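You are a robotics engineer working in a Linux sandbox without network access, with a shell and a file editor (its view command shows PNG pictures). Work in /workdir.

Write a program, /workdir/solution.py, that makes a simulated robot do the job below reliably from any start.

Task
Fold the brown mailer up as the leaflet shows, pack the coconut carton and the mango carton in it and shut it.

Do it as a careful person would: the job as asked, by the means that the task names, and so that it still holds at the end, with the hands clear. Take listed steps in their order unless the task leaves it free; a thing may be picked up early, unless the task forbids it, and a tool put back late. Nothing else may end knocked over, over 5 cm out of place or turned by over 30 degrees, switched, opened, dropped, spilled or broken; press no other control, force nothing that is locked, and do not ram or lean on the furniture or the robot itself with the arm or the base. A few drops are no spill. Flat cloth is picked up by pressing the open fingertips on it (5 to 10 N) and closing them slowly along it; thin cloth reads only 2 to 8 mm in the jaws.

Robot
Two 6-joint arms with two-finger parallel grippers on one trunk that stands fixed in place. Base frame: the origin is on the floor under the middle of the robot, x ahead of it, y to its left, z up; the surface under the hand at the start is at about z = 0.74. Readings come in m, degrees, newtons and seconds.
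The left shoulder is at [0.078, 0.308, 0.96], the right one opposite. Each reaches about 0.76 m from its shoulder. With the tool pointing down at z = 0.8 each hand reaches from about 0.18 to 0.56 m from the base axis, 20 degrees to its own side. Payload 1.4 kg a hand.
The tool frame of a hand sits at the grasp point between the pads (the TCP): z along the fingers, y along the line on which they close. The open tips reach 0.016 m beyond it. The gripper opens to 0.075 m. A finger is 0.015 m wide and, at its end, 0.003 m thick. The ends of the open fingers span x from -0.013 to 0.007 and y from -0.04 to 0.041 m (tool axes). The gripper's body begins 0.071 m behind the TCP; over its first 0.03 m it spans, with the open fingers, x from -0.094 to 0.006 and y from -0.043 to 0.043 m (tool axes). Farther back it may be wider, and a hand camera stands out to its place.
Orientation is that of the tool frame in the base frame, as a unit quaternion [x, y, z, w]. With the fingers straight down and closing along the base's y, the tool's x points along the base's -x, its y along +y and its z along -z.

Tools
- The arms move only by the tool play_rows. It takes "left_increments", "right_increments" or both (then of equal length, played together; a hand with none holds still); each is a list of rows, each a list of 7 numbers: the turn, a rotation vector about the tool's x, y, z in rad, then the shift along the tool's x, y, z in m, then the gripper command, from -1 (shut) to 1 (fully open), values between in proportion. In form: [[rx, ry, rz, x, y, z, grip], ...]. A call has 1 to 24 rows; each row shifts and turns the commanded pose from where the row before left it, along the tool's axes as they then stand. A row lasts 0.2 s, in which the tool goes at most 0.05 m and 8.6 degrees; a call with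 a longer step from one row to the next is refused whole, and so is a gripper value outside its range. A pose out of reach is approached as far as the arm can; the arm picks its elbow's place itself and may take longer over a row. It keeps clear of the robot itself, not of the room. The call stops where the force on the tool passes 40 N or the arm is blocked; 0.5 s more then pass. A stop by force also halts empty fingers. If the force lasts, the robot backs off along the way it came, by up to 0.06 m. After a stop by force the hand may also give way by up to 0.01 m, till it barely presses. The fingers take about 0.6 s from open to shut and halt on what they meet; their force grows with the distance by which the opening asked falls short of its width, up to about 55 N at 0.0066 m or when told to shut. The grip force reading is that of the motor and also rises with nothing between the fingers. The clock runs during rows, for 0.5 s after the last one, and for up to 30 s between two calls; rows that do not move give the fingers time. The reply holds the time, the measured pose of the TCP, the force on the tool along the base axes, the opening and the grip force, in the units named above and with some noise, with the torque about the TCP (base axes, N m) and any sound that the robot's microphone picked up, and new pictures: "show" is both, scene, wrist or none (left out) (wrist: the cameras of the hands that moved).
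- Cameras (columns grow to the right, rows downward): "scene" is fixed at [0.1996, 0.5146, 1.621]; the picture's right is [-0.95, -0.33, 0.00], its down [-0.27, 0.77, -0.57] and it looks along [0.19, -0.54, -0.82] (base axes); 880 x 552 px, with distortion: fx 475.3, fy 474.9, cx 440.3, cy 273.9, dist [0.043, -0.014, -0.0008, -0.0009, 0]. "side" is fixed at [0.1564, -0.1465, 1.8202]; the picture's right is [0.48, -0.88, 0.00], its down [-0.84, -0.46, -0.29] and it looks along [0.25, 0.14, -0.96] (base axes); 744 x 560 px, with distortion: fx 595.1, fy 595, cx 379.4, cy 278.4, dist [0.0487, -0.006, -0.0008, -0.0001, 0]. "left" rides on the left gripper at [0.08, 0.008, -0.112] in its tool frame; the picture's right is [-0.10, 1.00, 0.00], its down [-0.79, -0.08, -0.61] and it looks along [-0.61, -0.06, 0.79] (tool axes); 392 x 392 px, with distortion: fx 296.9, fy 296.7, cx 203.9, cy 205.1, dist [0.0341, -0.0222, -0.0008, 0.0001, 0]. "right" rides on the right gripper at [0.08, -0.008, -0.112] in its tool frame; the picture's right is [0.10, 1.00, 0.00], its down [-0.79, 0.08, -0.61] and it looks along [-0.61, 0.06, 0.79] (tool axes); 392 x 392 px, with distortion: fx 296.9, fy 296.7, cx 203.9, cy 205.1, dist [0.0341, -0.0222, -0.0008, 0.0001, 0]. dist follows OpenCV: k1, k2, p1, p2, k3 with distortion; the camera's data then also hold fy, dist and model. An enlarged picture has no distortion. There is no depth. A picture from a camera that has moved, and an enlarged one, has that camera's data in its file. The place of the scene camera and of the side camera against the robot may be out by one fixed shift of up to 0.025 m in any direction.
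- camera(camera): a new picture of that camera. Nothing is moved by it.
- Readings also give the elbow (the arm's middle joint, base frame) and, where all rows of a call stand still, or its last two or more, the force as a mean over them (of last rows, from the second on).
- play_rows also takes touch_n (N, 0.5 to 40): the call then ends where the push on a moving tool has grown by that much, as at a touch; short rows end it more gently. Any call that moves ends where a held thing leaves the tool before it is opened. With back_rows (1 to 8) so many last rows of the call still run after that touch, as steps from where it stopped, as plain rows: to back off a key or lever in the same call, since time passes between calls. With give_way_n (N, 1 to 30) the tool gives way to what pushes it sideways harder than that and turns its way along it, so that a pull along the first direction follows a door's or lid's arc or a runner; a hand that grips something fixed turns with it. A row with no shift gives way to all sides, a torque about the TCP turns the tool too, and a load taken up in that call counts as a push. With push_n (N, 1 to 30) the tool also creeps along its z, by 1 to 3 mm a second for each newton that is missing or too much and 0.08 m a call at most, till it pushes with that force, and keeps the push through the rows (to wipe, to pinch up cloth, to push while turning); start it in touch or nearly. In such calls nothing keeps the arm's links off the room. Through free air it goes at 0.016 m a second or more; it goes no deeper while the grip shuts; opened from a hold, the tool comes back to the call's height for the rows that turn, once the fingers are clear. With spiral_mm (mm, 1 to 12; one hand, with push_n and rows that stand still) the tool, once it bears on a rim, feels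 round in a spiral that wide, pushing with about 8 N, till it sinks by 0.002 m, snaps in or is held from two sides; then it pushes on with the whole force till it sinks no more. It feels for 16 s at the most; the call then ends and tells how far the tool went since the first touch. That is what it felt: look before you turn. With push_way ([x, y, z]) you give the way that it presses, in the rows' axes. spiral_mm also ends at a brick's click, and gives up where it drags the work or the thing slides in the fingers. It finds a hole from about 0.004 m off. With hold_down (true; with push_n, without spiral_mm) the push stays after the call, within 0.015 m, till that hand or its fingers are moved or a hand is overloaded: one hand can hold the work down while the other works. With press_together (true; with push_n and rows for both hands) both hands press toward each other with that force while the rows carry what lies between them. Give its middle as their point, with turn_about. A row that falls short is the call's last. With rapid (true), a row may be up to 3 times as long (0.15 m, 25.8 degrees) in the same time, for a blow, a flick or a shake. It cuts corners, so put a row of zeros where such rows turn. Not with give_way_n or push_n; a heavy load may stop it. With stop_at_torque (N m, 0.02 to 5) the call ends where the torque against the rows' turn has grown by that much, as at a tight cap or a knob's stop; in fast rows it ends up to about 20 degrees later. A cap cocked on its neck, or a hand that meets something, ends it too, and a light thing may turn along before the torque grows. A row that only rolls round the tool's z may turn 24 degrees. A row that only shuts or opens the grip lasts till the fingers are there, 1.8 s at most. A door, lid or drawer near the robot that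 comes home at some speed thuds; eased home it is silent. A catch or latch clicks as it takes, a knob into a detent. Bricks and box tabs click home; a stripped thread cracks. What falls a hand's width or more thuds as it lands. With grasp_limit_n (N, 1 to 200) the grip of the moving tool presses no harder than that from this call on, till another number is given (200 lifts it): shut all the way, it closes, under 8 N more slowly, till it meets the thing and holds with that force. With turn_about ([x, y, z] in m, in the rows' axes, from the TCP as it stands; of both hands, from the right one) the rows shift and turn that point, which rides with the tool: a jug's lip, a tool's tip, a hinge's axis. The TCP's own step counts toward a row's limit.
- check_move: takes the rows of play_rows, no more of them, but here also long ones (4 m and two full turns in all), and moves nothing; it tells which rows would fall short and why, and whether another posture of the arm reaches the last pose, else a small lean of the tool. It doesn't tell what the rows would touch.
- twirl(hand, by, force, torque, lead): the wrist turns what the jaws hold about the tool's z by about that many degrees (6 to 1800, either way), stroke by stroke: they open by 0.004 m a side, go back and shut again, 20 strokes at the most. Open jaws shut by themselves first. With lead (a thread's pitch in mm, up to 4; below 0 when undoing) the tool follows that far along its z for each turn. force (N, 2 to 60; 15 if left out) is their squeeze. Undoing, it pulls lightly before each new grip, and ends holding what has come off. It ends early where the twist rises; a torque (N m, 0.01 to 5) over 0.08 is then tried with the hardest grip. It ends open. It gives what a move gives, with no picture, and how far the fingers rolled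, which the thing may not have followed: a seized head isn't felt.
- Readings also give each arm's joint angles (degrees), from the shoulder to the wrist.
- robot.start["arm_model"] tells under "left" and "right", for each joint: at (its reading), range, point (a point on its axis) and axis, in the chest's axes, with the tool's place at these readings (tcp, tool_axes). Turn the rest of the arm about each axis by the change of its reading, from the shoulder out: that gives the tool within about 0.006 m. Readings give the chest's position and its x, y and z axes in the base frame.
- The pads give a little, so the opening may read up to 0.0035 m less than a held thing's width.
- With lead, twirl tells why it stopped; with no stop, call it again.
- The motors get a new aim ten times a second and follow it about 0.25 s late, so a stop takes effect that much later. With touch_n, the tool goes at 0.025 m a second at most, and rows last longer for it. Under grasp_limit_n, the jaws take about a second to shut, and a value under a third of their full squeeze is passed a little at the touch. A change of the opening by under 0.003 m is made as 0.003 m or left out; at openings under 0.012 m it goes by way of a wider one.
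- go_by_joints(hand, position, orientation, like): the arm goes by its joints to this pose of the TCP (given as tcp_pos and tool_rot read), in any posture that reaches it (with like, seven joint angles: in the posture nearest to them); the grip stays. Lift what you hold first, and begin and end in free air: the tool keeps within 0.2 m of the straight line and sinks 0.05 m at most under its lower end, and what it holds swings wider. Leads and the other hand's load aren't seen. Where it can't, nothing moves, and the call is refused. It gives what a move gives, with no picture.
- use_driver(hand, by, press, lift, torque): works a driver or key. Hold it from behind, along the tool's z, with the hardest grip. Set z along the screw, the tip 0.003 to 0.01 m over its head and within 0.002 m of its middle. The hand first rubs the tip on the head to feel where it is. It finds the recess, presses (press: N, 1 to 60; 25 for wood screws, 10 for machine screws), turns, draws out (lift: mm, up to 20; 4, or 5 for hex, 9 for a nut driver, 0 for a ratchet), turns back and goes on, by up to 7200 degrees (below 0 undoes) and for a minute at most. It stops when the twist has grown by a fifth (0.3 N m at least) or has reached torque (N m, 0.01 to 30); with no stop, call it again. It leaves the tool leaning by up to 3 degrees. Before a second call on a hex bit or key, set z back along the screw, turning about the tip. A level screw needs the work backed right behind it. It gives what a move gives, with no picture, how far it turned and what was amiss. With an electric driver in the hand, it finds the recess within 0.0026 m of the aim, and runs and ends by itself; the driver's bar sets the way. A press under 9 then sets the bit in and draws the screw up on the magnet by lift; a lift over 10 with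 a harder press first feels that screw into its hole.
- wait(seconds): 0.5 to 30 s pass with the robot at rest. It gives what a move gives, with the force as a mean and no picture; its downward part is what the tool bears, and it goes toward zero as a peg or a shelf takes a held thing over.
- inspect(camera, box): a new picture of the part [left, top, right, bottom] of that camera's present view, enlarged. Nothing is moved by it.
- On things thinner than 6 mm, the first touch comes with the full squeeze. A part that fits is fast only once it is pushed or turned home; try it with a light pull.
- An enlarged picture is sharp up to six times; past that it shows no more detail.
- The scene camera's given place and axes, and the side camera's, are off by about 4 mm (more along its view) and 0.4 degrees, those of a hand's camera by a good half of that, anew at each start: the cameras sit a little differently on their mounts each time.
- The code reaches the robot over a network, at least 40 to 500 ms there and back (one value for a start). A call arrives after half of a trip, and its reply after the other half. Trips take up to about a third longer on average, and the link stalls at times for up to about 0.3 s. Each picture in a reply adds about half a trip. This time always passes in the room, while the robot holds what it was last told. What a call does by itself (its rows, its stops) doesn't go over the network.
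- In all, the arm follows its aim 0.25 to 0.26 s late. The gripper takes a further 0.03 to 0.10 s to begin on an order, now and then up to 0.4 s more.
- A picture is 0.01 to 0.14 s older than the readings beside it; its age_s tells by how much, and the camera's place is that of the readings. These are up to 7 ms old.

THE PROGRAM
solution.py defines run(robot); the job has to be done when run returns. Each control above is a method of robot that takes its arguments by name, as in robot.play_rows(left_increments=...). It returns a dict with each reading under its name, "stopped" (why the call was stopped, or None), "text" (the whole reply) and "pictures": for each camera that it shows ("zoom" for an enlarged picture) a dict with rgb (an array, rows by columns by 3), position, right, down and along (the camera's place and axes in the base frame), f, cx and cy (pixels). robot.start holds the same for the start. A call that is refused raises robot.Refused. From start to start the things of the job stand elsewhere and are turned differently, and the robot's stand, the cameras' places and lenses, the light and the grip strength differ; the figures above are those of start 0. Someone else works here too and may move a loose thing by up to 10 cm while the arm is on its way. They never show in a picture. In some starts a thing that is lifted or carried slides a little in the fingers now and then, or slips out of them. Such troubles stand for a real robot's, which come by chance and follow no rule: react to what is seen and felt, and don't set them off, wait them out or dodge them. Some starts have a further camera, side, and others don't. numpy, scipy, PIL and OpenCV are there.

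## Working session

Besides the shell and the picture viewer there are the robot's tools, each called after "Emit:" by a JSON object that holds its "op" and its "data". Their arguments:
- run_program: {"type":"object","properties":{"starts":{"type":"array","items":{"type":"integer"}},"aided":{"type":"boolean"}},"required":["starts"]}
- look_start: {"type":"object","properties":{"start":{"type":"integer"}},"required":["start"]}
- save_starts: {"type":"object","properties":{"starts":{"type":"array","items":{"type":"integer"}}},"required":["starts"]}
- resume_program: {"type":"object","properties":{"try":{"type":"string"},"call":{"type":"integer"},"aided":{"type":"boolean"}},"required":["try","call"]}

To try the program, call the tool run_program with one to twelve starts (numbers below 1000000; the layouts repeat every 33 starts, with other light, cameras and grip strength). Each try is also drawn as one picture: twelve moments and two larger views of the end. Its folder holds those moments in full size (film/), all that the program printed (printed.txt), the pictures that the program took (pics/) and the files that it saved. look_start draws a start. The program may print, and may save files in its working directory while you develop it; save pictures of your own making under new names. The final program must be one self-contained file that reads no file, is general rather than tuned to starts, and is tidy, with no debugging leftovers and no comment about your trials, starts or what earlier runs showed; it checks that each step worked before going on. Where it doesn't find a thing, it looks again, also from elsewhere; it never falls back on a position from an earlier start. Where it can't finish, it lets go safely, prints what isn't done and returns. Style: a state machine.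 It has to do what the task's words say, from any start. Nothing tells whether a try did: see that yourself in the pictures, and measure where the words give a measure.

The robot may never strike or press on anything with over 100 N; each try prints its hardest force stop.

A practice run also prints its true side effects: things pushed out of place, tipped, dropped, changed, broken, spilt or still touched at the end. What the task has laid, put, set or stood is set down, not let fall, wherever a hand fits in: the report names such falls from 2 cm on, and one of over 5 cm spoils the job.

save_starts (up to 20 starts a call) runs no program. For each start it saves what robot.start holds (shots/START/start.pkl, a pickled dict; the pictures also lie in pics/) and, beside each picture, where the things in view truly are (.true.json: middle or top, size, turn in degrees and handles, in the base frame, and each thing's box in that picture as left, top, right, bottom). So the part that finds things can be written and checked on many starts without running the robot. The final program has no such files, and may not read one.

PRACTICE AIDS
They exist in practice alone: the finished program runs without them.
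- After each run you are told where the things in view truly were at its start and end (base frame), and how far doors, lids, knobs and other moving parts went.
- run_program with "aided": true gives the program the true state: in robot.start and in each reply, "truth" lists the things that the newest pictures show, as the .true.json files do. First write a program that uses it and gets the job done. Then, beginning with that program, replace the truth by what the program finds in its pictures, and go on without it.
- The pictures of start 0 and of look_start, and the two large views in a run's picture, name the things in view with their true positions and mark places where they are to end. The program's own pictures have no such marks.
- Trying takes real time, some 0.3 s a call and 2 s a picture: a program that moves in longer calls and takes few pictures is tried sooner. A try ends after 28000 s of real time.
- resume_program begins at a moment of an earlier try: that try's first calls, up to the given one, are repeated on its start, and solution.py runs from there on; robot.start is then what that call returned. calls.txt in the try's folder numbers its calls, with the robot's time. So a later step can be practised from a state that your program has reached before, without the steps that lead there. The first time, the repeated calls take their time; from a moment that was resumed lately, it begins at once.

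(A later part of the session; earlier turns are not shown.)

```bash
cd /workdir; cat src/a_base.py
```

```text
"""Fold a roll-end mailer from its flat blank, pack two cartons in it and shut it.

Lengths are in mm and angles in degrees. "World" is the base frame with z counted
from the table top. The mailer's own frame has u to its right, v toward its lid, z up.
"""
from collections import Counter
from contextlib import suppress
from functools import partial
from typing import Callable, NamedTuple

import cv2
import numpy as np
from scipy.ndimage import map_coordinates
from scipy.optimize import least_squares
from scipy.spatial import cKDTree
from scipy.spatial.transform import Rotation

TABLE = np.array([0.0, 0.0, 740.0])
UP = np.array([0.0, 0.0, 1.0])
FINGER = 16.0           # fingertips beyond the TCP
OPEN = 75.0             # widest opening of the jaws


class Failed(Exception):
    """A step could not be done."""


class Blocked(Failed):
    """A hand was stopped on its way."""


# ---------------------------------------------------------------- geometry

def sind(a):
    return np.sin(np.radians(a))


def cosd(a):
    return np.cos(np.radians(a))


def wrap(a):
    return (a + 180.0) % 360.0 - 180.0


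def unit(v):
    v = np.asarray(v, float)
    return v / np.linalg.norm(v)


def rotation(vector):
    return Rotation.from_rotvec(vector).as_matrix()


def rotvec(matrix):
    return Rotation.from_matrix(matrix).as_rotvec()


def spin(axis, angle):
    return rotation(unit(axis) * np.radians(angle))


def heading(azimuth):
    return np.array([cosd(azimuth), sind(azimuth), 0.0])


def attitude(camera, lean=0.0, toward=0.0):
    """Tool axes: fingers down with the hand's camera at one azimuth, then leant toward another."""
    x = heading(camera)
    upright = np.stack([x, np.cross(-UP, x), -UP], axis=1)
    return spin(heading(toward + 90), lean) @ upright


class Frame:
    """A place on or over the table and a turn about the vertical."""

    def __init__(self, x, y, yaw, z=0.0):
        self.x, self.y, self.yaw, self.z = float(x), float(y), float(wrap(yaw)), float(z)
        self.origin = np.array([self.x, self.y, self.z])
        self.axes = spin(UP, yaw)

    def world(self, points):
        return self.origin + np.asarray(points, float) @ self.axes.T

    def local(self, points):
        return (np.asarray(points, float) - self.origin) @ self.axes

    def moved(self, x, y, yaw=0.0, z=0.0):
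        return Frame(self.x + x, self.y + y, self.yaw + yaw, self.z + z)


# ---------------------------------------------------------------- arms

JOINT_RANGE = np.array([[-148, 173], [-88, 118], [2, 175], [-88, 88], [2, 178], [-118, 118]], float)
JOINT_FRICTION = np.radians([0.1, 0.2, 0.15, 0.5, 0.35, 0.5])
JOINT_STIFFNESS = np.array([350, 500, 500, 17, 11, 8.0])    # N m per rad
STIFFNESS = 1.8         # N per mm that a hand is commanded into the table
LINK_MASS = (1.0, 0.9, 0.45, 0.35, 0.7)
LENS = np.array([80.0, 0.0, -128.0])    # hand camera from the fingertips, tool axes
# Spread of the unknowns in an arm's error model: joint offsets, sag of four joints under
# their load, shift and tilt of the arm's mount, turn and shift of the camera's mount.
ARM_SPREAD = np.array([0.05] * 6 + [0.002, 0.002, 0.015, 0.02] + [10, 6, 5] + [0.012] * 2
                      + [0.006] * 3 + [2.0] * 3)
ARM_TERMS = 15
HAND_CORNERS = np.array([(x, y, z) for x, y, z in ((6, 46, -78), (-94, 46, -78), (-94, 46, -117), (104, 22, -124),
                                                   (104, 22, -154), (76, 22, -124)) for y in (y, -y)], float)
SLAB_CORNER = np.array([165.0, 132.0])      # front and top of the slab that carries the arms
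WEIGHTS = np.array([200, 200, 200, 1, 1, 1])    # of a pose's turn against its shift


def shoulder_of(side):
    return np.array([60.0, -300.0 * side, 220.0])


def posture(side, tip, axes):
    """The joints (point, axis) of an arm that holds this pose, and its room to the nearest limit."""
    upper, fore = 264.0, 252.2
    base = shoulder_of(side)
    along = axes[:, 2]
    wrist = tip - axes @ [44.0, 0.0, 165.7 + FINGER]
    azimuth = np.degrees(np.arctan2(*(wrist - base)[1::-1]))
    out, across = heading(azimuth), heading(azimuth + 90)

    def ray(angle):
        return out * sind(angle) + UP * cosd(angle)

    pitch = np.degrees(np.arctan2(along @ out, along[2])) % 360
    zero_x = np.cross(across, ray(pitch))
    roll = np.degrees(np.arctan2(axes[:, 0] @ np.cross(along, zero_x), axes[:, 0] @ zero_x))
    shoulder, knuckle = base + 20 * out, wrist - 74 * ray(pitch)
    span = knuckle - shoulder
    reach = np.linalg.norm(span)
    bend = np.degrees(np.arccos(np.clip((reach ** 2 - upper ** 2 - fore ** 2) / (2 * upper * fore), -1, 1)))
    lift = np.degrees(np.arctan2(span @ out, span[2]) - np.arctan2(fore * sind(bend), upper + fore * cosd(bend)))
    angles = np.array([azimuth * side, lift, bend + 13.8, pitch - lift - bend - 13.8,
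                       np.degrees(np.arccos(np.clip(along @ across, -1, 1))), roll])
    room = min((angles - JOINT_RANGE[:, 0]).min(), (JOINT_RANGE[:, 1] - angles).min(),
               (upper + fore - reach) / 2)
    joints = [(base, UP), (shoulder, across), (shoulder + upper * ray(lift), across),
              (knuckle, across), (wrist, ray(pitch - 90)), (wrist, along)]
    return joints, room


def error_terms(side, tip, axes):
    """How each unknown of the error model turns (rad) and shifts the hand at its fingertips."""
    joints, _ = posture(side, tip, axes)

    def twist(point, axis):
        return np.r_[axis, np.cross(axis, tip - point)]

    points = [point for point, _ in joints[1:5]]
    centres = [(a + b) / 2 for a, b in zip(points, points[1:])] + [points[3], points[3] + 70 * axes[:, 2]]
    terms = [twist(*joint) for joint in joints]
    for j in range(1, 5):
        point, axis = joints[j]
        load = sum(np.cross(c - point, -9.8e-3 * m * UP) @ axis
                   for m, c in list(zip(LINK_MASS, centres))[j - 1:])
        terms.append(terms[j] * load)
    terms += [np.r_[0, 0, 0, e] for e in np.eye(3)]
    terms += [twist(joints[0][0], e) for e in np.eye(3)[:2]]
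    terms += [twist(tip + axes @ LENS, e) for e in axes.T]
    terms += [np.r_[0, 0, 0, e] for e in axes.T]
    return np.array(terms).T


def slab_room(tip, axes):
    return ((tip + HAND_CORNERS @ axes.T)[:, ::2] - SLAB_CORNER).max(axis=1).min()


def joint_steps(side, pose, change):
    """The joints' turns that make a small change of a pose; damped, for an arm near full stretch."""
    joints = WEIGHTS[:, None] * error_terms(side, *pose)[:, :6]
    return np.linalg.solve(joints.T @ joints + 50 * np.eye(6), joints.T @ (WEIGHTS * change))


def difference(pose, other):
    """The turn (rad) and shift that take one pose (tip, axes) to another."""
    return np.r_[rotvec(other[1] @ pose[1].T), other[0] - pose[0]]


def displaced(pose, change):
    return pose[0] + change[3:], rotation(change[:3]) @ pose[1]


class Pose(NamedTuple):
    """A hand's fingertips, axes and opening, and how far the load that it exerts bends each joint."""
    tip: np.ndarray
    axes: np.ndarray
    opening: float = 0.0
    strain: np.ndarray = np.zeros(6)

    def moved(self, by):
        return self._replace(tip=self.tip + by)


class Link:
    """The robot and its latest readings."""

    def __init__(self, robot):
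        self.robot = robot
        self.readings = dict(robot.start)
        self.clicks = 0

    def call(self, name, **arguments):
        try:
            reply = getattr(self.robot, name)(**arguments)
        except self.robot.Refused as refusal:
            raise Failed(str(refusal)) from refusal
        self.readings.update(reply)
        self.clicks += sum(line.count("click") for line in reply["text"].splitlines() if line.startswith("heard"))
        return reply

    def play(self, rows, **options):
        """Plays each arm's rows together; tells why they fell short, if they did so without a blow."""
        for first in range(0, len(next(iter(rows.values()))), 24):
            reply = self.call("play_rows", **options,
                              **{arm.name + "_increments": each[first:first + 24] for arm, each in rows.items()})
            if reply["stopped"] or any(arm.name + " hand out of reach" in reply["text"] for arm in rows):
                for arm in rows:
                    arm.stay()
                if reply["stopped"] and "left the tool" not in reply["stopped"]:
                    raise Blocked(reply["stopped"].split("(the")[0])
                return reply["stopped"] or "out of reach"
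        return None

    def together(self, ways, step, **options):
        """Takes both arms through their poses in step; where card only slides between the jaws, they go on."""
        for _ in range(4):
            rows = {arm: [] for arm in ways}
            for poses in zip(*ways.values()):
                count = max(arm.row_count(pose, step) for arm, pose in zip(ways, poses))
                for arm, pose in zip(ways, poses):
                    rows[arm] += arm.rows([pose], step, count)
            stop = self.play(rows, **options)
            if not stop or "left the tool" not in stop:
                break
            arm, way = next(iter(ways.items()))
            done = int(np.argmin([np.linalg.norm(difference(pose, arm.pose()) * WEIGHTS) for pose in way]))
            ways = {arm: way[done:] for arm, way in ways.items()}
        return stop


class Arm:
    """One arm, moved by the true place of the point between its fingertips.

    The aim is the pose that it should read. The pose sent leads the aim by what each soft
    joint loses: a steady part, learnt in free air, its friction, and its strain under a load."""

    def __init__(self, link, name):
        self.link, self.name = link, name
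        self.side = 1 if name == "right" else -1
        self.model = np.zeros(len(ARM_SPREAD))
        self.steady, self.friction, self.strain = np.zeros((3, 6))
        self.aim = self.sent = self.reading()
        self.opening = self.gap()

    def reading(self):
        axes = Rotation.from_quat(self.link.readings[self.name + "_tool_rot"]).as_matrix()
        tcp = np.array(self.link.readings[self.name + "_tcp_pos"]) * 1000 - TABLE
        return tcp + FINGER * axes[:, 2], axes

    def gap(self):
        return self.link.readings[self.name + "_finger_gap"] * 1000

    def force(self):
        return np.array(self.link.readings[self.name + "_contact_force"])

    def error(self, pose):
        return error_terms(self.side, *pose[:2])[:, :ARM_TERMS] @ self.model[:ARM_TERMS]

    def as_read(self, pose):
        read = pose
        for _ in range(4):
            read = displaced(pose, -self.error(read))
        return read

    def pose(self):
        return Pose(*displaced(self.reading(), self.error(self.reading())), self.gap())

    def target(self):
        return Pose(*displaced(self.aim, self.error(self.aim)), self.opening)

    def exerting(self, pose, force, at=(0.0, 0.0, 0.0)):
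        """The pose with a force exerted at a point of the hand, given in its axes from the fingertips."""
        wrench = np.r_[np.cross(pose.axes @ at, force), force] / 1000
        return pose._replace(strain=wrench @ error_terms(self.side, *pose[:2])[:, :6] / JOINT_STIFFNESS)

    def room(self, pose):
        """How far a pose keeps the joints from their limits and the hand from the robot's slab."""
        read = displaced(pose, -self.error(pose))
        return min(posture(self.side, *read)[1], slab_room(*read))

    def within_reach(self, pose):
        """The pose, drawn in toward the shoulder as far as it has to be."""
        inward = unit((shoulder_of(self.side) - pose.tip) * [1, 1, 0])
        return next((pose.moved(by * inward) for by in range(0, 200, 10) if self.room(pose.moved(by * inward)) > 7), pose)

    def clear_of_slab(self, pose):
        """The pose, tilted about its fingertips as far as the hand has to keep off the robot's slab."""
        if slab_room(*pose[:2]) > 35:
            return pose
        error = self.error(pose)
        for _ in range(14):
            if min(slab_room(*pose[:2]), slab_room(*displaced(pose, -error))) < 7:
                pose = pose._replace(axes=spin([0, 1, 0], 1) @ pose.axes)
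        return pose

    def stay(self):
        """Takes the pose where the arm has stopped as its aim. The robot then keeps only a little of the load."""
        self.aim = self.sent = self.reading()
        bent = np.linalg.norm(error_terms(self.side, *self.aim)[3:, :6] @ self.strain)
        self.strain = self.strain / max(1.0, bent / 10)
        self.steady = -self.friction - self.strain

    def stay_on_line(self, aim, sent, way, beyond=0.0):
        """The robot has ended a move along a line by itself, with its command so far beyond the hand."""
        tip = self.reading()[0]
        self.aim = aim[0] + way * ((tip - aim[0]) @ way), aim[1]
        self.sent = sent[0] + way * ((tip - sent[0]) @ way + beyond), sent[1]
        self.steady = joint_steps(self.side, self.aim, difference(self.aim, self.sent)) - self.friction - self.strain

    def lead(self, step):
        self.friction = np.clip(self.friction + 6 * step, -JOINT_FRICTION, JOINT_FRICTION)

    def miss(self):
        return np.linalg.norm(self.reading()[0] - self.aim[0])

    def correction(self, most):
        """The joints' turns that take the hand toward its aim, by so many mm at most."""
        step = joint_steps(self.side, self.aim, difference(self.reading(), self.aim))
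        step *= min(0.85, most / (self.miss() + 1e-6))
        self.lead(step)
        return step

    def learn(self, most=25.0):
        self.steady = self.steady + self.correction(most)

    def row(self, aim):
        joints = error_terms(self.side, *aim)[:, :6]
        self.lead(joint_steps(self.side, aim, difference(self.aim, aim)))
        change = difference(self.sent, displaced(aim, joints @ (self.steady + self.friction + self.strain)))
        change /= max(1.0, np.linalg.norm(change[:3]) / 0.145, np.linalg.norm(change[3:]) / 47)
        (tip, axes), (next_tip, next_axes) = self.sent, displaced(self.sent, change)
        self.aim, self.sent = aim, (next_tip, next_axes)
        shift = axes.T @ (next_tip - tip - FINGER * (next_axes[:, 2] - axes[:, 2])) / 1000
        grip = np.clip(2 * self.opening / OPEN - 1, -1, 1)
        return [float(value) for value in (*rotvec(axes.T @ next_axes), *shift, grip)]

    def row_count(self, pose, step):
        change, bend = difference(self.target(), pose), pose.strain - self.strain
        size = max(np.linalg.norm(change[3:]) / step, np.linalg.norm(change[:3]) / 0.12,
                   np.abs(bend * [600, 600, 400, 200, 150, 50]).max() / step)
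        return int(size + 0.999) or 1

    def rows(self, way, step, count=None):
        """Rows through the poses of a way, at most step mm each."""
        rows = []
        for pose in way:
            last, parts = self.target()._replace(strain=self.strain), count or self.row_count(pose, step)
            for share in np.arange(1, parts + 1) / parts:
                self.opening = last.opening + share * (pose.opening - last.opening)
                self.strain = last.strain + share * (pose.strain - last.strain)
                rows.append(self.row(self.as_read(displaced(last, share * difference(last, pose)))))
        return rows

    def rest_rows(self, count):
        return [self.row(self.aim) for _ in range(count)]

    def play(self, rows, **options):
        return self.link.play({self: rows}, **options)

    def follow(self, way, step=30.0, rest=0, **options):
        return self.link.together({self: way + way[-1:] * rest}, step, **options)

    def stroke(self, way, parts, step=8.0, **options):
        """Follows a way against a flap, and between its parts makes up for what the hand falls behind."""
        behind = np.zeros(6)
        for part in np.array_split(np.arange(len(way)), min(parts, len(way))):
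            if part[0]:
                behind = behind + self.correction(6.0)
            self.follow([way[k]._replace(strain=way[k].strain + behind) for k in part], step, **options)

    def move(self, tip=None, axes=None, opening=None, **options):
        now = self.target()
        return self.follow([Pose(now.tip if tip is None else np.asarray(tip, float),
                                 now.axes if axes is None else axes,
                                 now.opening if opening is None else opening)], **options)

    def swing(self, pose, step=40.0, rest=1):
        """Goes round the shoulder to a pose, and turns the wrist the way that it can go."""
        def polar(tip, axes, opening, _):
            x, y, z = tip - shoulder_of(self.side)
            azimuth = np.degrees(np.arctan2(y, x))
            return np.r_[azimuth, np.hypot(x, y), z, opening, rotvec(attitude(azimuth + 180).T @ axes)]

        first, last = polar(*self.target()), polar(*pose)
        parts = int(abs(last - first)[0] / 20 + np.linalg.norm((last - first)[4:]))
        return self.follow([Pose(shoulder_of(self.side) + radius * heading(azimuth) + z * UP,
                                 attitude(azimuth + 180) @ rotation(turn), opening)
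                            for azimuth, radius, z, opening, *turn in np.linspace(first, last, parts + 2)[1:-1]] + [pose],
                           step, rest)

    def shift(self, by, **options):
        return self.move(self.target().tip + by, **options)

    def grip(self, opening, rest=3, **options):
        """Moves the fingers alone."""
        return self.follow([self.target()._replace(opening=opening, strain=self.strain)], rest=rest, **options)

    def settle(self, within=1.2):
        """Corrects a small miss; a larger one that stays means that something is in the way."""
        steady = self.steady.copy()
        for _ in range(3):
            if self.miss() < within and np.linalg.norm(difference(self.reading(), self.aim)[:3]) < 0.015:
                return
            self.learn(4.0)
            self.play(self.rest_rows(2))
        if self.miss() > 6:
            self.steady = steady
            raise Blocked(f"something is in the {self.name} hand's way")

    def hold_down(self, force):
        steady = self.steady
        self.play(self.rest_rows(5), push_n=force, hold_down=True, push_way=(-self.sent[1][2]).tolist())
        self.stay_on_line(self.aim, self.sent, -UP, force / STIFFNESS)
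        self.steady, self.strain = steady, self.strain + self.steady - steady
```

```bash
cd /workdir; cat src/c_fold.py src/d_bench.py
```

```text
# ---------------------------------------------------------------- the mailer's creases

HINGE_Z = CARD / 2
WALL_V, WALL = 56.5, 63.5           # creases of the front and back wall; their height
EAR_U, EAR = 89.5, 53.0             # creases of the ears; their length
SIDE_U, SIDE = 93.2, 63.1           # creases of the outer side walls; their height
RIM, INNER = 6.7, 62.0              # width of a side wall's top; height of the inner wall
LID, TUCK = 109.7, 58.0             # lengths of the lid and its tuck flap
WING_U, WING = 82.0, 54.0           # creases of the lid's wings; their width
RIGHT, BACK = np.eye(3)[:2]
PEEL_AXES, SPAN = attitude(270, 14, 0), 32.0        # of a hand that lifts a flap


class Crease:
    """A fold line: a point on it, the way its flap lies at 0 degrees, and the way it rises."""

    def __init__(self, point, out, rise):
        self.point, self.out, self.rise = (np.array(each, float) for each in (point, out, rise))

    def along(self, angle):
        return self.out * cosd(angle) + self.rise * sind(angle)

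    def at(self, radius, angle, behind=0.0):
        """A point so far out on the flap, and so far behind its middle plane."""
        return self.point + radius * self.along(angle) - behind * self.along(angle + 90)

    def beside(self, angle, radius, u):
        """The crease of a flap on this one's side edge."""
        return Crease([u, *self.at(radius, angle)[1:]], RIGHT, self.along(angle + 90))

    def astride(self, angle, camera):
        """Tool axes that point down this flap, with the camera toward one end of the crease."""
        z, x = -self.along(angle), np.cross(self.out, self.rise)
        x = x * np.sign(x @ camera)
        return np.stack([x, np.cross(z, x), z], axis=1)


FRONT_WALL = Crease([0, -WALL_V, HINGE_Z], -BACK, UP)
BACK_WALL = Crease([0, WALL_V, HINGE_Z], BACK, UP)
OUTER_WALL = Crease([SIDE_U, 0, HINGE_Z], RIGHT, UP)
LID_HINGE = Crease(BACK_WALL.at(62.9, 90), UP, -BACK)


def inner_wall(outer, rim, v):
    """The inner wall's crease, with the outer wall at one angle and its top at another to it."""
    point = OUTER_WALL.at(SIDE, outer) + RIM * OUTER_WALL.along(outer + rim)
    return Crease(point + v * BACK, RIGHT, UP)


def tuck_flap(lid, u):
    """The tuck flap's crease, with the lid so far from upright."""
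    return Crease(LID_HINGE.at(LID, lid) + u * RIGHT, UP, -BACK)


def arc(first, last, step=8.0):
    return np.linspace(first, last, int(abs(last - first) / step) + 2)


class Hand:
    """An arm in the mailer's frame, mirrored so that u grows toward that arm's own side."""

    def __init__(self, arm, box):
        self.arm, self.box = arm, box
        self.mirror = np.array([arm.side, 1.0, 1.0])

    def vector(self, direction):
        return self.box.axes @ (self.mirror * direction)

    def pose(self, point, axes, opening=0.0, finger=None, force=None):
        """The pose with the fingertips at a point; with finger, only the one on that side."""
        x, z = self.vector(axes[:, 0]), self.vector(axes[:, 2])
        y = np.cross(z, x)
        tip = self.box.world(self.mirror * point)
        if finger is not None:
            tip = tip - y * np.sign(y @ self.vector(finger)) * opening / 2
        pose = self.arm.clear_of_slab(Pose(tip, np.stack([x, y, z], axis=1), opening))
        return pose if force is None else self.arm.exerting(pose, self.vector(force))

    def place(self, finger=None):
        """Where the fingertips are; with finger, only the one on that side."""
        tip, axes = self.arm.pose()[:2]
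        if finger is not None:
            tip = tip + axes[:, 1] * np.sign(axes[:, 1] @ self.vector(finger)) * self.arm.gap() / 2
        return self.mirror * self.box.local(tip)

    def axes(self):
        x, _, z = (self.mirror[:, None] * (self.box.axes.T @ self.arm.target().axes)).T
        return np.stack([x, np.cross(z, x), z], axis=1)

    def go(self, point, axes, opening=0.0, finger=None, step=30.0, rest=0):
        return self.arm.swing(self.pose(point, axes, opening, finger), step, rest)

    def look_from(self, place):
        self.arm.swing(self.arm.within_reach(self.pose(place[:3], attitude(*place[3:]), OPEN)), 30, 2)
        if self.arm.miss() > 6:
            self.arm.learn()

    def arrive(self, way, within=1.5):
        """Goes to the first pose in free air, then exactly to the last."""
        self.arm.swing(way[0])
        self.arm.learn()
        self.arm.follow(way[1:], step=20, rest=1)
        self.arm.settle(within)

    def come_down(self, point, axes, opening=0.0, finger=None, over=95.0):
        self.arrive([self.pose([*point[:2], z], axes, opening, finger) for z in (max(over, point[2]), point[2])])

    def rise(self, to=100.0):
        self.arm.shift(UP * max(0.0, to - self.place()[2]))

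    def feel(self, point, axes, opening=0.0, finger=None):
        """Sets a fingertip down on what lies flat at a point; tells at what height that is."""
        with suppress(Blocked):
            self.go(np.array(point) - 5 * UP, axes, opening, finger, step=4, rest=2)
        return self.place(finger)[2]

    def press(self, u, v, axes, force=23.0):
        """Holds the mailer's floor down with the closed fingertips."""
        self.come_down([u, v, 14], axes)
        level = self.feel([u, v, CARD], axes)
        self.arm.follow([self.pose([u, v, level], axes, force=-0.8 * force * UP)], step=4)
        self.arm.hold_down(force)

    def peel(self, crease, length, push, height):
        """Bends a flap up off the table by the friction of one finger's pad, pressed against its edge."""
        way = [(length + 3, 0), (length - 15, 0)]
        way += [(np.sqrt(length ** 2 - lift ** 2) - push, lift) for lift in (1, 3, 5, 7, *np.arange(9, height + 1, 3))]
        self.go(crease.at(length - 10, 0, -100), PEEL_AXES, SPAN, step=40)
        for beyond, depth in ((7, 1.5), (11, 3.5), (11, 0.5)):
            self.come_down(crease.at(length + beyond, 0, -10), PEEL_AXES, SPAN, crease.out, over=40)
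            level = self.feel(crease.at(length + beyond, 0, HINGE_Z), PEEL_AXES, SPAN, crease.out) - HINGE_Z - depth
            poses = [self.pose(crease.at(radius, 0, -level - lift), PEEL_AXES, SPAN, crease.out) for radius, lift in way]
            self.arm.follow(poses, step=4, rest=4)
            if (self.arm.pose().tip - poses[-1].tip) @ self.vector(crease.out) > 7:
                return

    def under(self, crease, radius, angle, behind):
        """The open hand astride a flap, with its lower finger so far behind it."""
        return self.pose(crease.at(radius, angle, behind), crease.astride(max(angle, 52), -BACK), SPAN, crease.out)

    def scoop(self, crease, length, angle):
        """Gets one finger under a flap that stands a little open, and swings it up between the jaws."""
        axes = crease.astride(min(angle, 52), -BACK)
        self.go(crease.at(length + 14, 0, -18), self.axes(), SPAN, crease.out, step=12)
        self.come_down(crease.at(length + 8, 0, -10), axes, SPAN, crease.out, over=12)
        level = self.feel(crease.at(length + 8, 0, 0), axes, SPAN, crease.out) - HINGE_Z
        way = [self.pose(crease.at(radius, 0, -level - 1.5), axes, SPAN, crease.out) for radius in (length + 4, length - 12)]
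        self.arm.follow(way + [self.under(crease, length - 14, each, 1) for each in arc(10, angle)], step=6)

    def straddle(self, crease, length, now, angle):
        """Takes a flap that stands well open between the jaws, and swings it up to an angle."""
        outside = self.under(crease, length + 22, now, 9)
        self.arrive([outside.moved(70 * UP), outside], 2.5)
        way = [self.under(crease, length - 14, each, 1) for each in arc(now, max(now, angle))]
        self.arm.follow([self.under(crease, length - 14, now, 9)] + way, step=6)

    def raise_ear(self, ear, now):
        if now > 20:
            self.straddle(ear, EAR, now, 52)
        else:
            self.peel(ear, EAR, 25, 30)
            self.scoop(ear, EAR, 52)


# ---------------------------------------------------------------- the work place

# Places (u, v, z) and attitudes from which each hand's camera looks at the flat blank.
HIGH_LOOKS = ((110, 0, 150, 270, 0, 0), (60, -70, 110, 0, 12, 270), (130, 0, 110, 315, 30, 330), (20, 10, 120, 280, 0, 0))
LOW_LOOKS = ((30, -90, 70, 0, 12, 270), (40, -10, 70, 0, 15, 270), (100, -50, 60, 0, 45, 0), (130, 85, 60, 270, 12, 0),
             (90, 30, 70, 270, 40, 275), (215, 0, 60, 270, 12, 0), (130, 0, 80, 270, 60, 345), (80, 0, 70, 270, 25, 270),
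             (20, 30, 80, 315, 0, 0))
# Those from which it looks at the flaps while the walls are folded, and at the box that they make.
FLAP_LOOKS = ((140, -70, 140, 305, 0, 0), (170, -20, 150, 5, 0, 0))
BOX_LOOKS = ((200, -30, 170, 350, 30, 0), (160, -60, 150, 310, 25, 330))
HUB = np.array([0.0, 50.0, 0.0])    # middle of the smallest circle round the blank
# Spots, clear of edges and creases, by which a fingertip can slide the blank.
DRAG_SPOTS = np.array([(side * u, v, 0) for side in (1, -1) for u, v in (
    (196, 24), (196, -24), (125, 30), (125, -30), (114, 88), (114, -88), (106, 182), (45, 256), (55, 200), (55, 148),
    (55, 88), (55, 0), (55, -88))], float)
HAND_BOXES = np.array([((-94, -50, -220), (30, 50, -45)), ((-50, -48, -45), (7, 48, 0)), ((6, -25, -160), (104, 25, -115))])
# Ways to take a carton: lean of the hand along it, tilt across it, skew against it.
PLAIN_GRASPS = [(lean, 0, 0) for lean in (0, 12, 24, 36)]
ANY_GRASPS = [(lean, tilt, skew) for lean in (0, 12, 24, 34, 42, -12, -24) for tilt in (0, 7, -7, 14, -14)
              for skew in (0, 15, -15, 28, -28)]


def grasp_axes(camera, lean, tilt):
    return spin(heading(camera), tilt) @ attitude(camera, lean, camera)


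def drag_pose(arm, tip):
    """The closed fingertips at a point; a hand that leant any further would jam when it is pushed along."""
    x, y, _ = shoulder_of(arm.side) - tip
    return Pose(tip, attitude(180, np.interp(np.hypot(x, y), (420, 470), (0, 7)), np.degrees(np.arctan2(y, x))))


def hand_room(pose, points):
    """How far the open hand keeps from these points."""
    local = (points - pose.tip) @ pose.axes
    return np.maximum(HAND_BOXES[:, :1] - local, local - HAND_BOXES[:, 1:]).max(axis=2).min(initial=99.0)


def distance(points, others):
    return cKDTree(others[:, :2]).query(points[:, :2])[0].min()


class Load(NamedTuple):
    """The carton that an arm holds, and the pose in which it was taken."""
    name: str
    arm: Arm
    taken: Pose


class Bench:
    """The robot and what it knows of the table: finds things, and lays them out for the work."""

    def __init__(self, robot):
        self.link = Link(robot)
        self.arms = [Arm(self.link, "left"), Arm(self.link, "right")]
        self.scene = self.table = self.box = self.station = self.load = None
        self.angles, self.cartons, self.trims = {}, {}, {}

    def hands(self, side=1):
        """The hand of that side, and the other."""
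        left, right = (Hand(arm, self.box) for arm in self.arms)
        return (right, left) if side > 0 else (left, right)

    def aside(self, arm, azimuth=100.0):
        """Swings an arm out to its side, where it hides nothing."""
        out = -arm.side * azimuth
        pose = Pose(shoulder_of(arm.side) + 260 * heading(out), attitude(out + 180), OPEN)
        if np.linalg.norm(arm.target().tip - pose.tip) > 30:
            self.lift(arm)
            arm.swing(pose, 45)

    def lift(self, arm, height=90.0):
        if arm.target().tip[2] < height - 10:
            arm.follow([arm.within_reach(arm.target().moved((height - arm.target().tip[2]) * UP))])

    def view(self, camera, trim=0.0):
        view = View(self.link.call("camera", camera=camera)["pictures"][camera])
        for arm in self.arms:
            if arm.name == camera:
                tip, axes = arm.reading()
                view.hide(tip + hand_shape(arm.gap()) @ axes.T, 9)
                view.camera = view.camera.moved(error_terms(arm.side, tip, axes) @ arm.model + trim, tip)
        if camera == "scene" and self.scene:
            view.camera = self.scene
        for arm in self.arms:
            if arm.name != camera:
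                tip, axes = arm.pose()[:2]
                view.hide_balls(arm_balls(arm.side, tip, axes))
                view.hide(tip + hand_shape(arm.gap()) @ axes.T, 8)
        return view

    def overview(self):
        for arm in self.arms:
            self.aside(arm)
        return self.view("scene")

    def spot_blank(self, view):
        """Where the scene picture shows the flat blank, and the camera's change that suits it there."""
        frame, _ = find(view, MAILER, {}, Frame(440, 0, 0), 280, 180)
        change, _, agree, seen = fit_outline(view, frame, frame.origin, np.zeros(6), SCENE_SPREAD, (8, 6, 4, 3))
        if agree < max(100, 0.7 * seen):
            raise Failed("the flat mailer isn't to be seen")
        return frame.moved(-change[3], -change[4], -np.degrees(change[2])), change[5]

    def calibrate(self, looks):
        """Learns the errors of both arms and of the scene camera from pictures of the flat blank."""
        before, _ = self.spot_blank(self.overview())
        calibration = Calibration(self.arms, before)
        stand = before if self.station else Frame(np.clip(before.x, 378, 430), np.clip(before.y, -70, 70), -90)
        for arm in self.arms:
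            hand, taken = Hand(arm, stand), 0
            for place in looks:
                hand.look_from(place)
                taken += calibration.add(arm, self.raw_view(arm), place)
            self.aside(arm)
            if taken < 0.6 * len(looks):
                raise Failed(f"the {arm.name} hand's camera doesn't show the flat mailer")
        view = self.view("scene")
        after, height = self.spot_blank(view)
        if np.linalg.norm(after.origin - before.origin) > 4 or abs(wrap(after.yaw - before.yaw)) > 1:
            raise Failed("the mailer has been moved")
        self.box, self.trims = calibration.frame, calibration.trims()
        change = np.r_[0, 0, np.radians(wrap(self.box.yaw - after.yaw)), self.box.origin - after.origin + height * UP]
        change = fit_outline(view, self.box, after.origin, change, SCENE_SPREAD, (6, 4, 3))[0]
        self.scene = view.camera = view.camera.moved(change, after.origin)
        return view

    def raw_view(self, arm):
        view = View(self.link.call("camera", camera=arm.name)["pictures"][arm.name])
        tip, axes = arm.reading()
        view.hide(tip + hand_shape(arm.gap()) @ axes.T, 9)
        return view

    def spot_carton(self, name, view, around=((480, 300), (480, -300)), reach=330):
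        if self.angles:
            view.hide(MAILER.pieces(self.box, self.angles), 2)
        frame, agree = max((find(view, CARTONS[name], {}, Frame(x, y, 0), reach, 90) for x, y in around),
                           key=lambda each: each[1])
        if agree > 0.66:
            self.cartons[name] = frame
        return agree > 0.66

    def look_for_carton(self, name, arm, x, y):
        """Looks at a place on the table with a hand's camera."""
        spot = np.array([x, y, 0.0])
        out = unit((spot - shoulder_of(arm.side)) * [1, 1, 0])
        self.aside(self.hands(-arm.side)[0].arm)
        self.lift(arm)
        arm.swing(arm.within_reach(Pose(spot - 70 * out + 100 * UP, attitude(np.degrees(np.arctan2(-out[1], -out[0]))), OPEN)), rest=2)
        return self.spot_carton(name, self.view(arm.name), [(x, y)], 150)

    def seek_carton(self, name):
        places = ((arm, x, -arm.side * y) for x, y in ((440, 400), (580, 400), (380, 230), (560, 230)) for arm in self.arms)
        if not (self.spot_carton(name, self.overview()) or any(self.look_for_carton(name, *place) for place in places)):
            raise Failed(f"the {name} carton isn't to be seen")

    def survey(self):
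        """Finds the things, and the place where both hands reach the mailer best and the table has room for it."""
        view = self.calibrate(HIGH_LOOKS)
        view.hide(MAILER.pieces(self.box), 6)
        for name, shape in CARTONS.items():
            if not self.spot_carton(name, view):
                self.seek_carton(name)
            view.hide(shape.pieces(self.cartons[name]), 6)
        self.table = Table(view)
        self.station = Frame(np.clip(min(max(378, self.table.near + 95), self.table.depth(0, 160) - 294), 355, 402), 0, -90)

    def grasp_of(self, carton, grasps):
        """The best of these ways to take a carton across its width: room, arm, pose, lean and tilt."""
        best, card = (-np.inf,), MAILER.rim(self.box, self.angles)
        card = card[card[:, 2] > 15]
        for lean, tilt, skew in sorted(grasps, key=lambda grasp: np.abs(grasp) @ [1, 3, 2]):
            for arm in self.arms:
                for camera in (carton.yaw + skew, carton.yaw + skew + 180):
                    pose = Pose(carton.origin + (8 + 0.5 * abs(tilt)) * UP, grasp_axes(camera, lean, tilt), OPEN)
                    over = pose.moved(45 * UP)
                    room = min(arm.room(pose), arm.room(over), hand_room(pose, card), hand_room(over, card),
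                               self.table.room(pose.tip + HAND_CORNERS @ pose.axes.T), carton.y * -arm.side + 40)
                    best = max(best, (room, arm, pose, lean, tilt), key=lambda each: each[0])
            if best[0] > 10:
                break
        return best

    def take(self, name, grasps):
        """Looks at a carton from close by and grips it; tells how the hand leans and tilts."""
        carton = self.cartons[name]
        if not self.look_for_carton(name, self.hands(-np.sign(carton.y))[0].arm, carton.x, carton.y):
            self.seek_carton(name)
        for _ in range(3):
            carton = self.cartons[name]
            room, arm, pose, lean, tilt = self.grasp_of(carton, grasps)
            if room < 1:
                raise Failed(f"the {name} carton is out of reach")
            self.aside(self.hands(-arm.side)[0].arm)
            self.lift(arm, 55)
            arm.swing(pose.moved(45 * UP), 25)
            arm.learn()
            arm.follow([pose.moved(26 * UP)], step=15, rest=1)
            arm.settle(2.0)
            if fit([self.view(arm.name)], CARTONS[name], carton, {}, 2.0, (8, 5, 3), share=0.0)[2] > 0.45:
                break
            self.lift(arm)
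            self.seek_carton(name)
        arm.follow([pose], step=8, rest=1)
        arm.settle(3.0)
        arm.grip(0, 8, grasp_limit_n=10)
        self.load = Load(name, arm, pose)
        self.check_load()
        return lean, tilt

    def check_load(self):
        name, arm, _ = self.load
        if not 38 < arm.gap() < 54:
            self.load = None
            raise Failed(f"the {name} carton isn't in the hand")

    def carry(self, pose, step=20.0):
        self.load.arm.swing(pose, step)
        self.check_load()

    def set_down(self, pose, opening=OPEN):
        """Lowers the carton from over its place till it rests there, and lets go of it."""
        arm = self.load.arm
        arm.learn()
        self.carry(pose.moved(28 * UP), 15)
        arm.settle(2.0)
        self.carry(pose.moved(10 * UP), 8)
        self.carry(pose.moved(-4 * UP), 4)
        arm.grip(opening, grasp_limit_n=200)
        self.load = None

    def put_back(self):
        """Sets the carton that a hand still holds down where it was taken."""
        arm, place = self.load.arm, self.load.taken._replace(opening=0.0)
        hand, now = self.hands(arm.side)[0], arm.target()._replace(opening=0.0)
        if np.linalg.norm(hand.place()[:2]) < 200:
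            for u, v, z in ((hand.place()[0], -6, 104), (180, -20, 104), (270, -25, 46)):
                self.carry(now._replace(tip=self.box.world(hand.mirror * (u, v, z))))
        self.carry(place.moved(38 * UP))
        self.set_down(place)

    def free_room(self, carton, swept):
        """How far a carton lies from the blank's way and from where the hands will work."""
        outline = CARTONS["mango"].rim(carton)
        return min(distance(outline, swept) - 20, np.linalg.norm(outline - self.station.origin, axis=1).min() - 300,
                   np.linalg.norm(outline - self.turning_place(), axis=1).min() - 265)

    def put_aside(self, name, swept):
        lean, tilt = self.take(name, ANY_GRASPS)
        _, arm, taken = self.load
        others = [CARTONS[other].rim(frame) for other, frame in self.cartons.items() if other != name]

        def pose_at(spot):
            return Pose(spot.origin + taken.tip[2] * UP, grasp_axes(spot.yaw, lean, tilt))

        def merit(spot):
            outline = CARTONS[name].rim(spot)
            room = min(self.free_room(spot, swept), self.table.margin(outline) - 15, 2 * arm.room(pose_at(spot)),
                       *(distance(outline, other) - 50 for other in others))
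            return min(room, 25) - np.hypot(spot.x - 460, abs(spot.y) - 380) / 20

        spot = max((Frame(x, -arm.side * y, 180 + arm.side * yaw) for x in range(340, 581, 40)
                    for y in range(350, 501, 30) for yaw in (0, -30, 30)), key=merit)
        self.carry(taken._replace(opening=0).moved(38 * UP), 12)
        self.carry(pose_at(spot).moved(38 * UP))
        self.set_down(pose_at(spot))
        self.cartons[name] = spot
        arm.shift(45 * UP, step=15)

    def turning_place(self):
        """Where the blank's hub can be while it is turned, with all of the blank on the table if that may be."""
        hubs = [np.array([x, self.station.y, 0]) for x in range(400, 501, 5)]
        return min(hubs, key=lambda hub: abs(hub[0] - max(430, self.table.near + 215))
                   + 5 * max(0.0, 262 - self.table.room(hub[None])))

    def slide(self, goal, share, turn):
        """The frames in which the blank's hub goes a share of the way to a goal while it turns."""
        hub, frames = self.box.world(HUB), []
        for done in np.linspace(0, 1, 13):
            yaw = self.box.yaw + done * turn
            middle = hub + (goal - hub) * share * min(1, done * (1 + abs(turn) / 70))
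            frames.append(Frame(*(middle - spin(UP, yaw) @ HUB)[:2], yaw))
        return frames

    def plan_drag(self):
        """The frames of the longest next slide toward the station, and the spot for each hand that takes part."""
        turn = wrap(self.station.yaw - self.box.yaw)
        goal = self.station.world(HUB) if abs(turn) < 30 else self.turning_place()
        way = np.linalg.norm(goal - self.box.world(HUB))
        slides = [(share, part * np.clip(turn, -70, 70)) for share in (1, 0.6, 0.3) for part in (1, 0.75, 0.5, 0.25, 0)]
        for share, part in sorted(slides, key=lambda each: -each[0] * way - 2 * abs(each[1])):
            frames = self.slide(goal, share, part)
            paths = np.array([frame.world(DRAG_SPOTS) for frame in frames])
            left, right = (np.minimum(paths[..., 0] - max(self.table.near + 18, 283), 492 - np.linalg.norm(
                (paths - shoulder_of(arm.side))[..., :2], axis=-1)).min(axis=0) for arm in self.arms)
            apart = (paths[:, :, None, 1] - paths[:, None, :, 1]).min(axis=0) - 195
            room = np.minimum(np.minimum.outer(left, right), apart)
            if room.max() > 0:
                merit = np.where(room > 0, np.minimum(room, 30) + apart / 10, 0)
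                return frames, dict(zip(self.arms, DRAG_SPOTS[list(np.unravel_index(merit.argmax(), merit.shape))]))
        arm, frames = self.hands(-np.sign(self.box.world(HUB)[1]))[0].arm, self.slide(goal, 0.6, 0)
        if min(arm.room(drag_pose(arm, frame.world(HUB))) for frame in frames) < 3:
            raise Failed("the mailer is out of reach")
        return frames, {arm: HUB - 12 * BACK}

    def drag(self, frames, spots, force=10.0):
        """Slides the flat blank through the frames with each hand's fingertips pressed on a spot of it."""
        ways = {}
        for arm, spot in spots.items():
            poses = [drag_pose(arm, frame.world(spot) + CARD * UP) for frame in frames]
            arm.swing(poses[0].moved(55 * UP))
            arm.learn()
            arm.follow([poses[0].moved(20 * UP)], rest=1)
            arm.learn(5.0)
            pulls = [arm.exerting(pose, force * (0.6 * unit(pose.tip - last.tip + 1e-6) - 0.8 * UP))
                     for last, pose in zip(poses, poses[1:])]
            ways[arm] = [arm.exerting(poses[0], -0.8 * force * UP)] * 6 + pulls + pulls[-1:] * 2
            ways[arm] += [arm.exerting(poses[-1], -0.8 * force * UP)]
        self.link.play({arm: arm.rows([way[0]._replace(strain=np.zeros(6))], 0, 3) for arm, way in ways.items()})
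        steady = {arm: arm.steady for arm in ways}
        with suppress(Blocked):
            if not self.link.play({arm: arm.rows(way, 0, 1) for arm, way in ways.items()}, push_n=force):
                for arm in ways:
                    arm.stay_on_line(arm.aim, arm.sent, -UP, force / STIFFNESS)
        for arm in ways:
            arm.steady = steady[arm]
        self.link.play({arm: arm.rows([arm.target().moved(50 * UP)], 0, 4) for arm in ways})

    def in_place(self, slack=0.0):
        x, y, _ = self.box.origin - self.station.origin
        turn = wrap(self.box.yaw - self.station.yaw)
        return -5 - slack < x < 8 + slack and abs(y) < 15 + slack and abs(turn) < 3 + slack / 3

    def lay_out(self):
        """Brings the blank to the station, with the cartons out of the way."""
        for _ in range(16):
            view = self.overview()
            self.box, _ = self.spot_blank(view)
            for name in CARTONS:
                self.spot_carton(name, view)
            frames, spots = ([self.box], None) if self.in_place() else self.plan_drag()
            swept = np.concatenate([MAILER.rim(frame) for frame in frames])
            in_way = [name for name, carton in self.cartons.items()
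                      if self.free_room(carton, swept) < 0 or self.grasp_of(carton, PLAIN_GRASPS)[0] < 6]
            if in_way:
                self.put_aside(in_way[0], swept)
            elif spots:
                self.drag(frames, spots)
            else:
                return
        raise Failed("the mailer can't be brought into place")

    def measure(self):
        """Calibrates again at the station, in the postures of the work."""
        self.calibrate(FLAP_LOOKS + LOW_LOOKS + BOX_LOOKS)
        if not self.in_place(9):
            raise Failed("the mailer isn't in its place")

    def angle(self, name, side=0):
        return self.angles.get((name, side), 0.0)

    def look(self, side, moved):
        """A hand's camera tells where the mailer is and how some creases stand; each has the angle expected, or None."""
        hand, views = self.hands(side)[0], []
        for place in BOX_LOOKS if self.angle("inner", -1) > 75 else FLAP_LOOKS:
            hand.look_from(place)
            views.append(self.view(hand.arm.name, self.trims.get((hand.arm.name, place), 0.0)))
        expected = self.angles | {key: angle for key, angle in moved.items() if angle is not None}
        frame, angles, agree = read_mailer(views, self.box, expected, list(moved))
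        for guess in (expected, self.angles):
            if agree < 0.52:
                others = [read_mailer(views, place, guess, list(moved)) for place in mailer_places(views, self.box, guess)]
                frame, angles, agree = max((frame, angles, agree), *others, key=lambda each: each[2])
        if agree < 0.45:
            raise Failed("the mailer isn't to be seen where it was")
        shift = np.linalg.norm(frame.origin - self.box.origin)
        self.box, self.angles = frame, angles
        return self.look(side, dict.fromkeys(moved)) if shift > 25 else views
```

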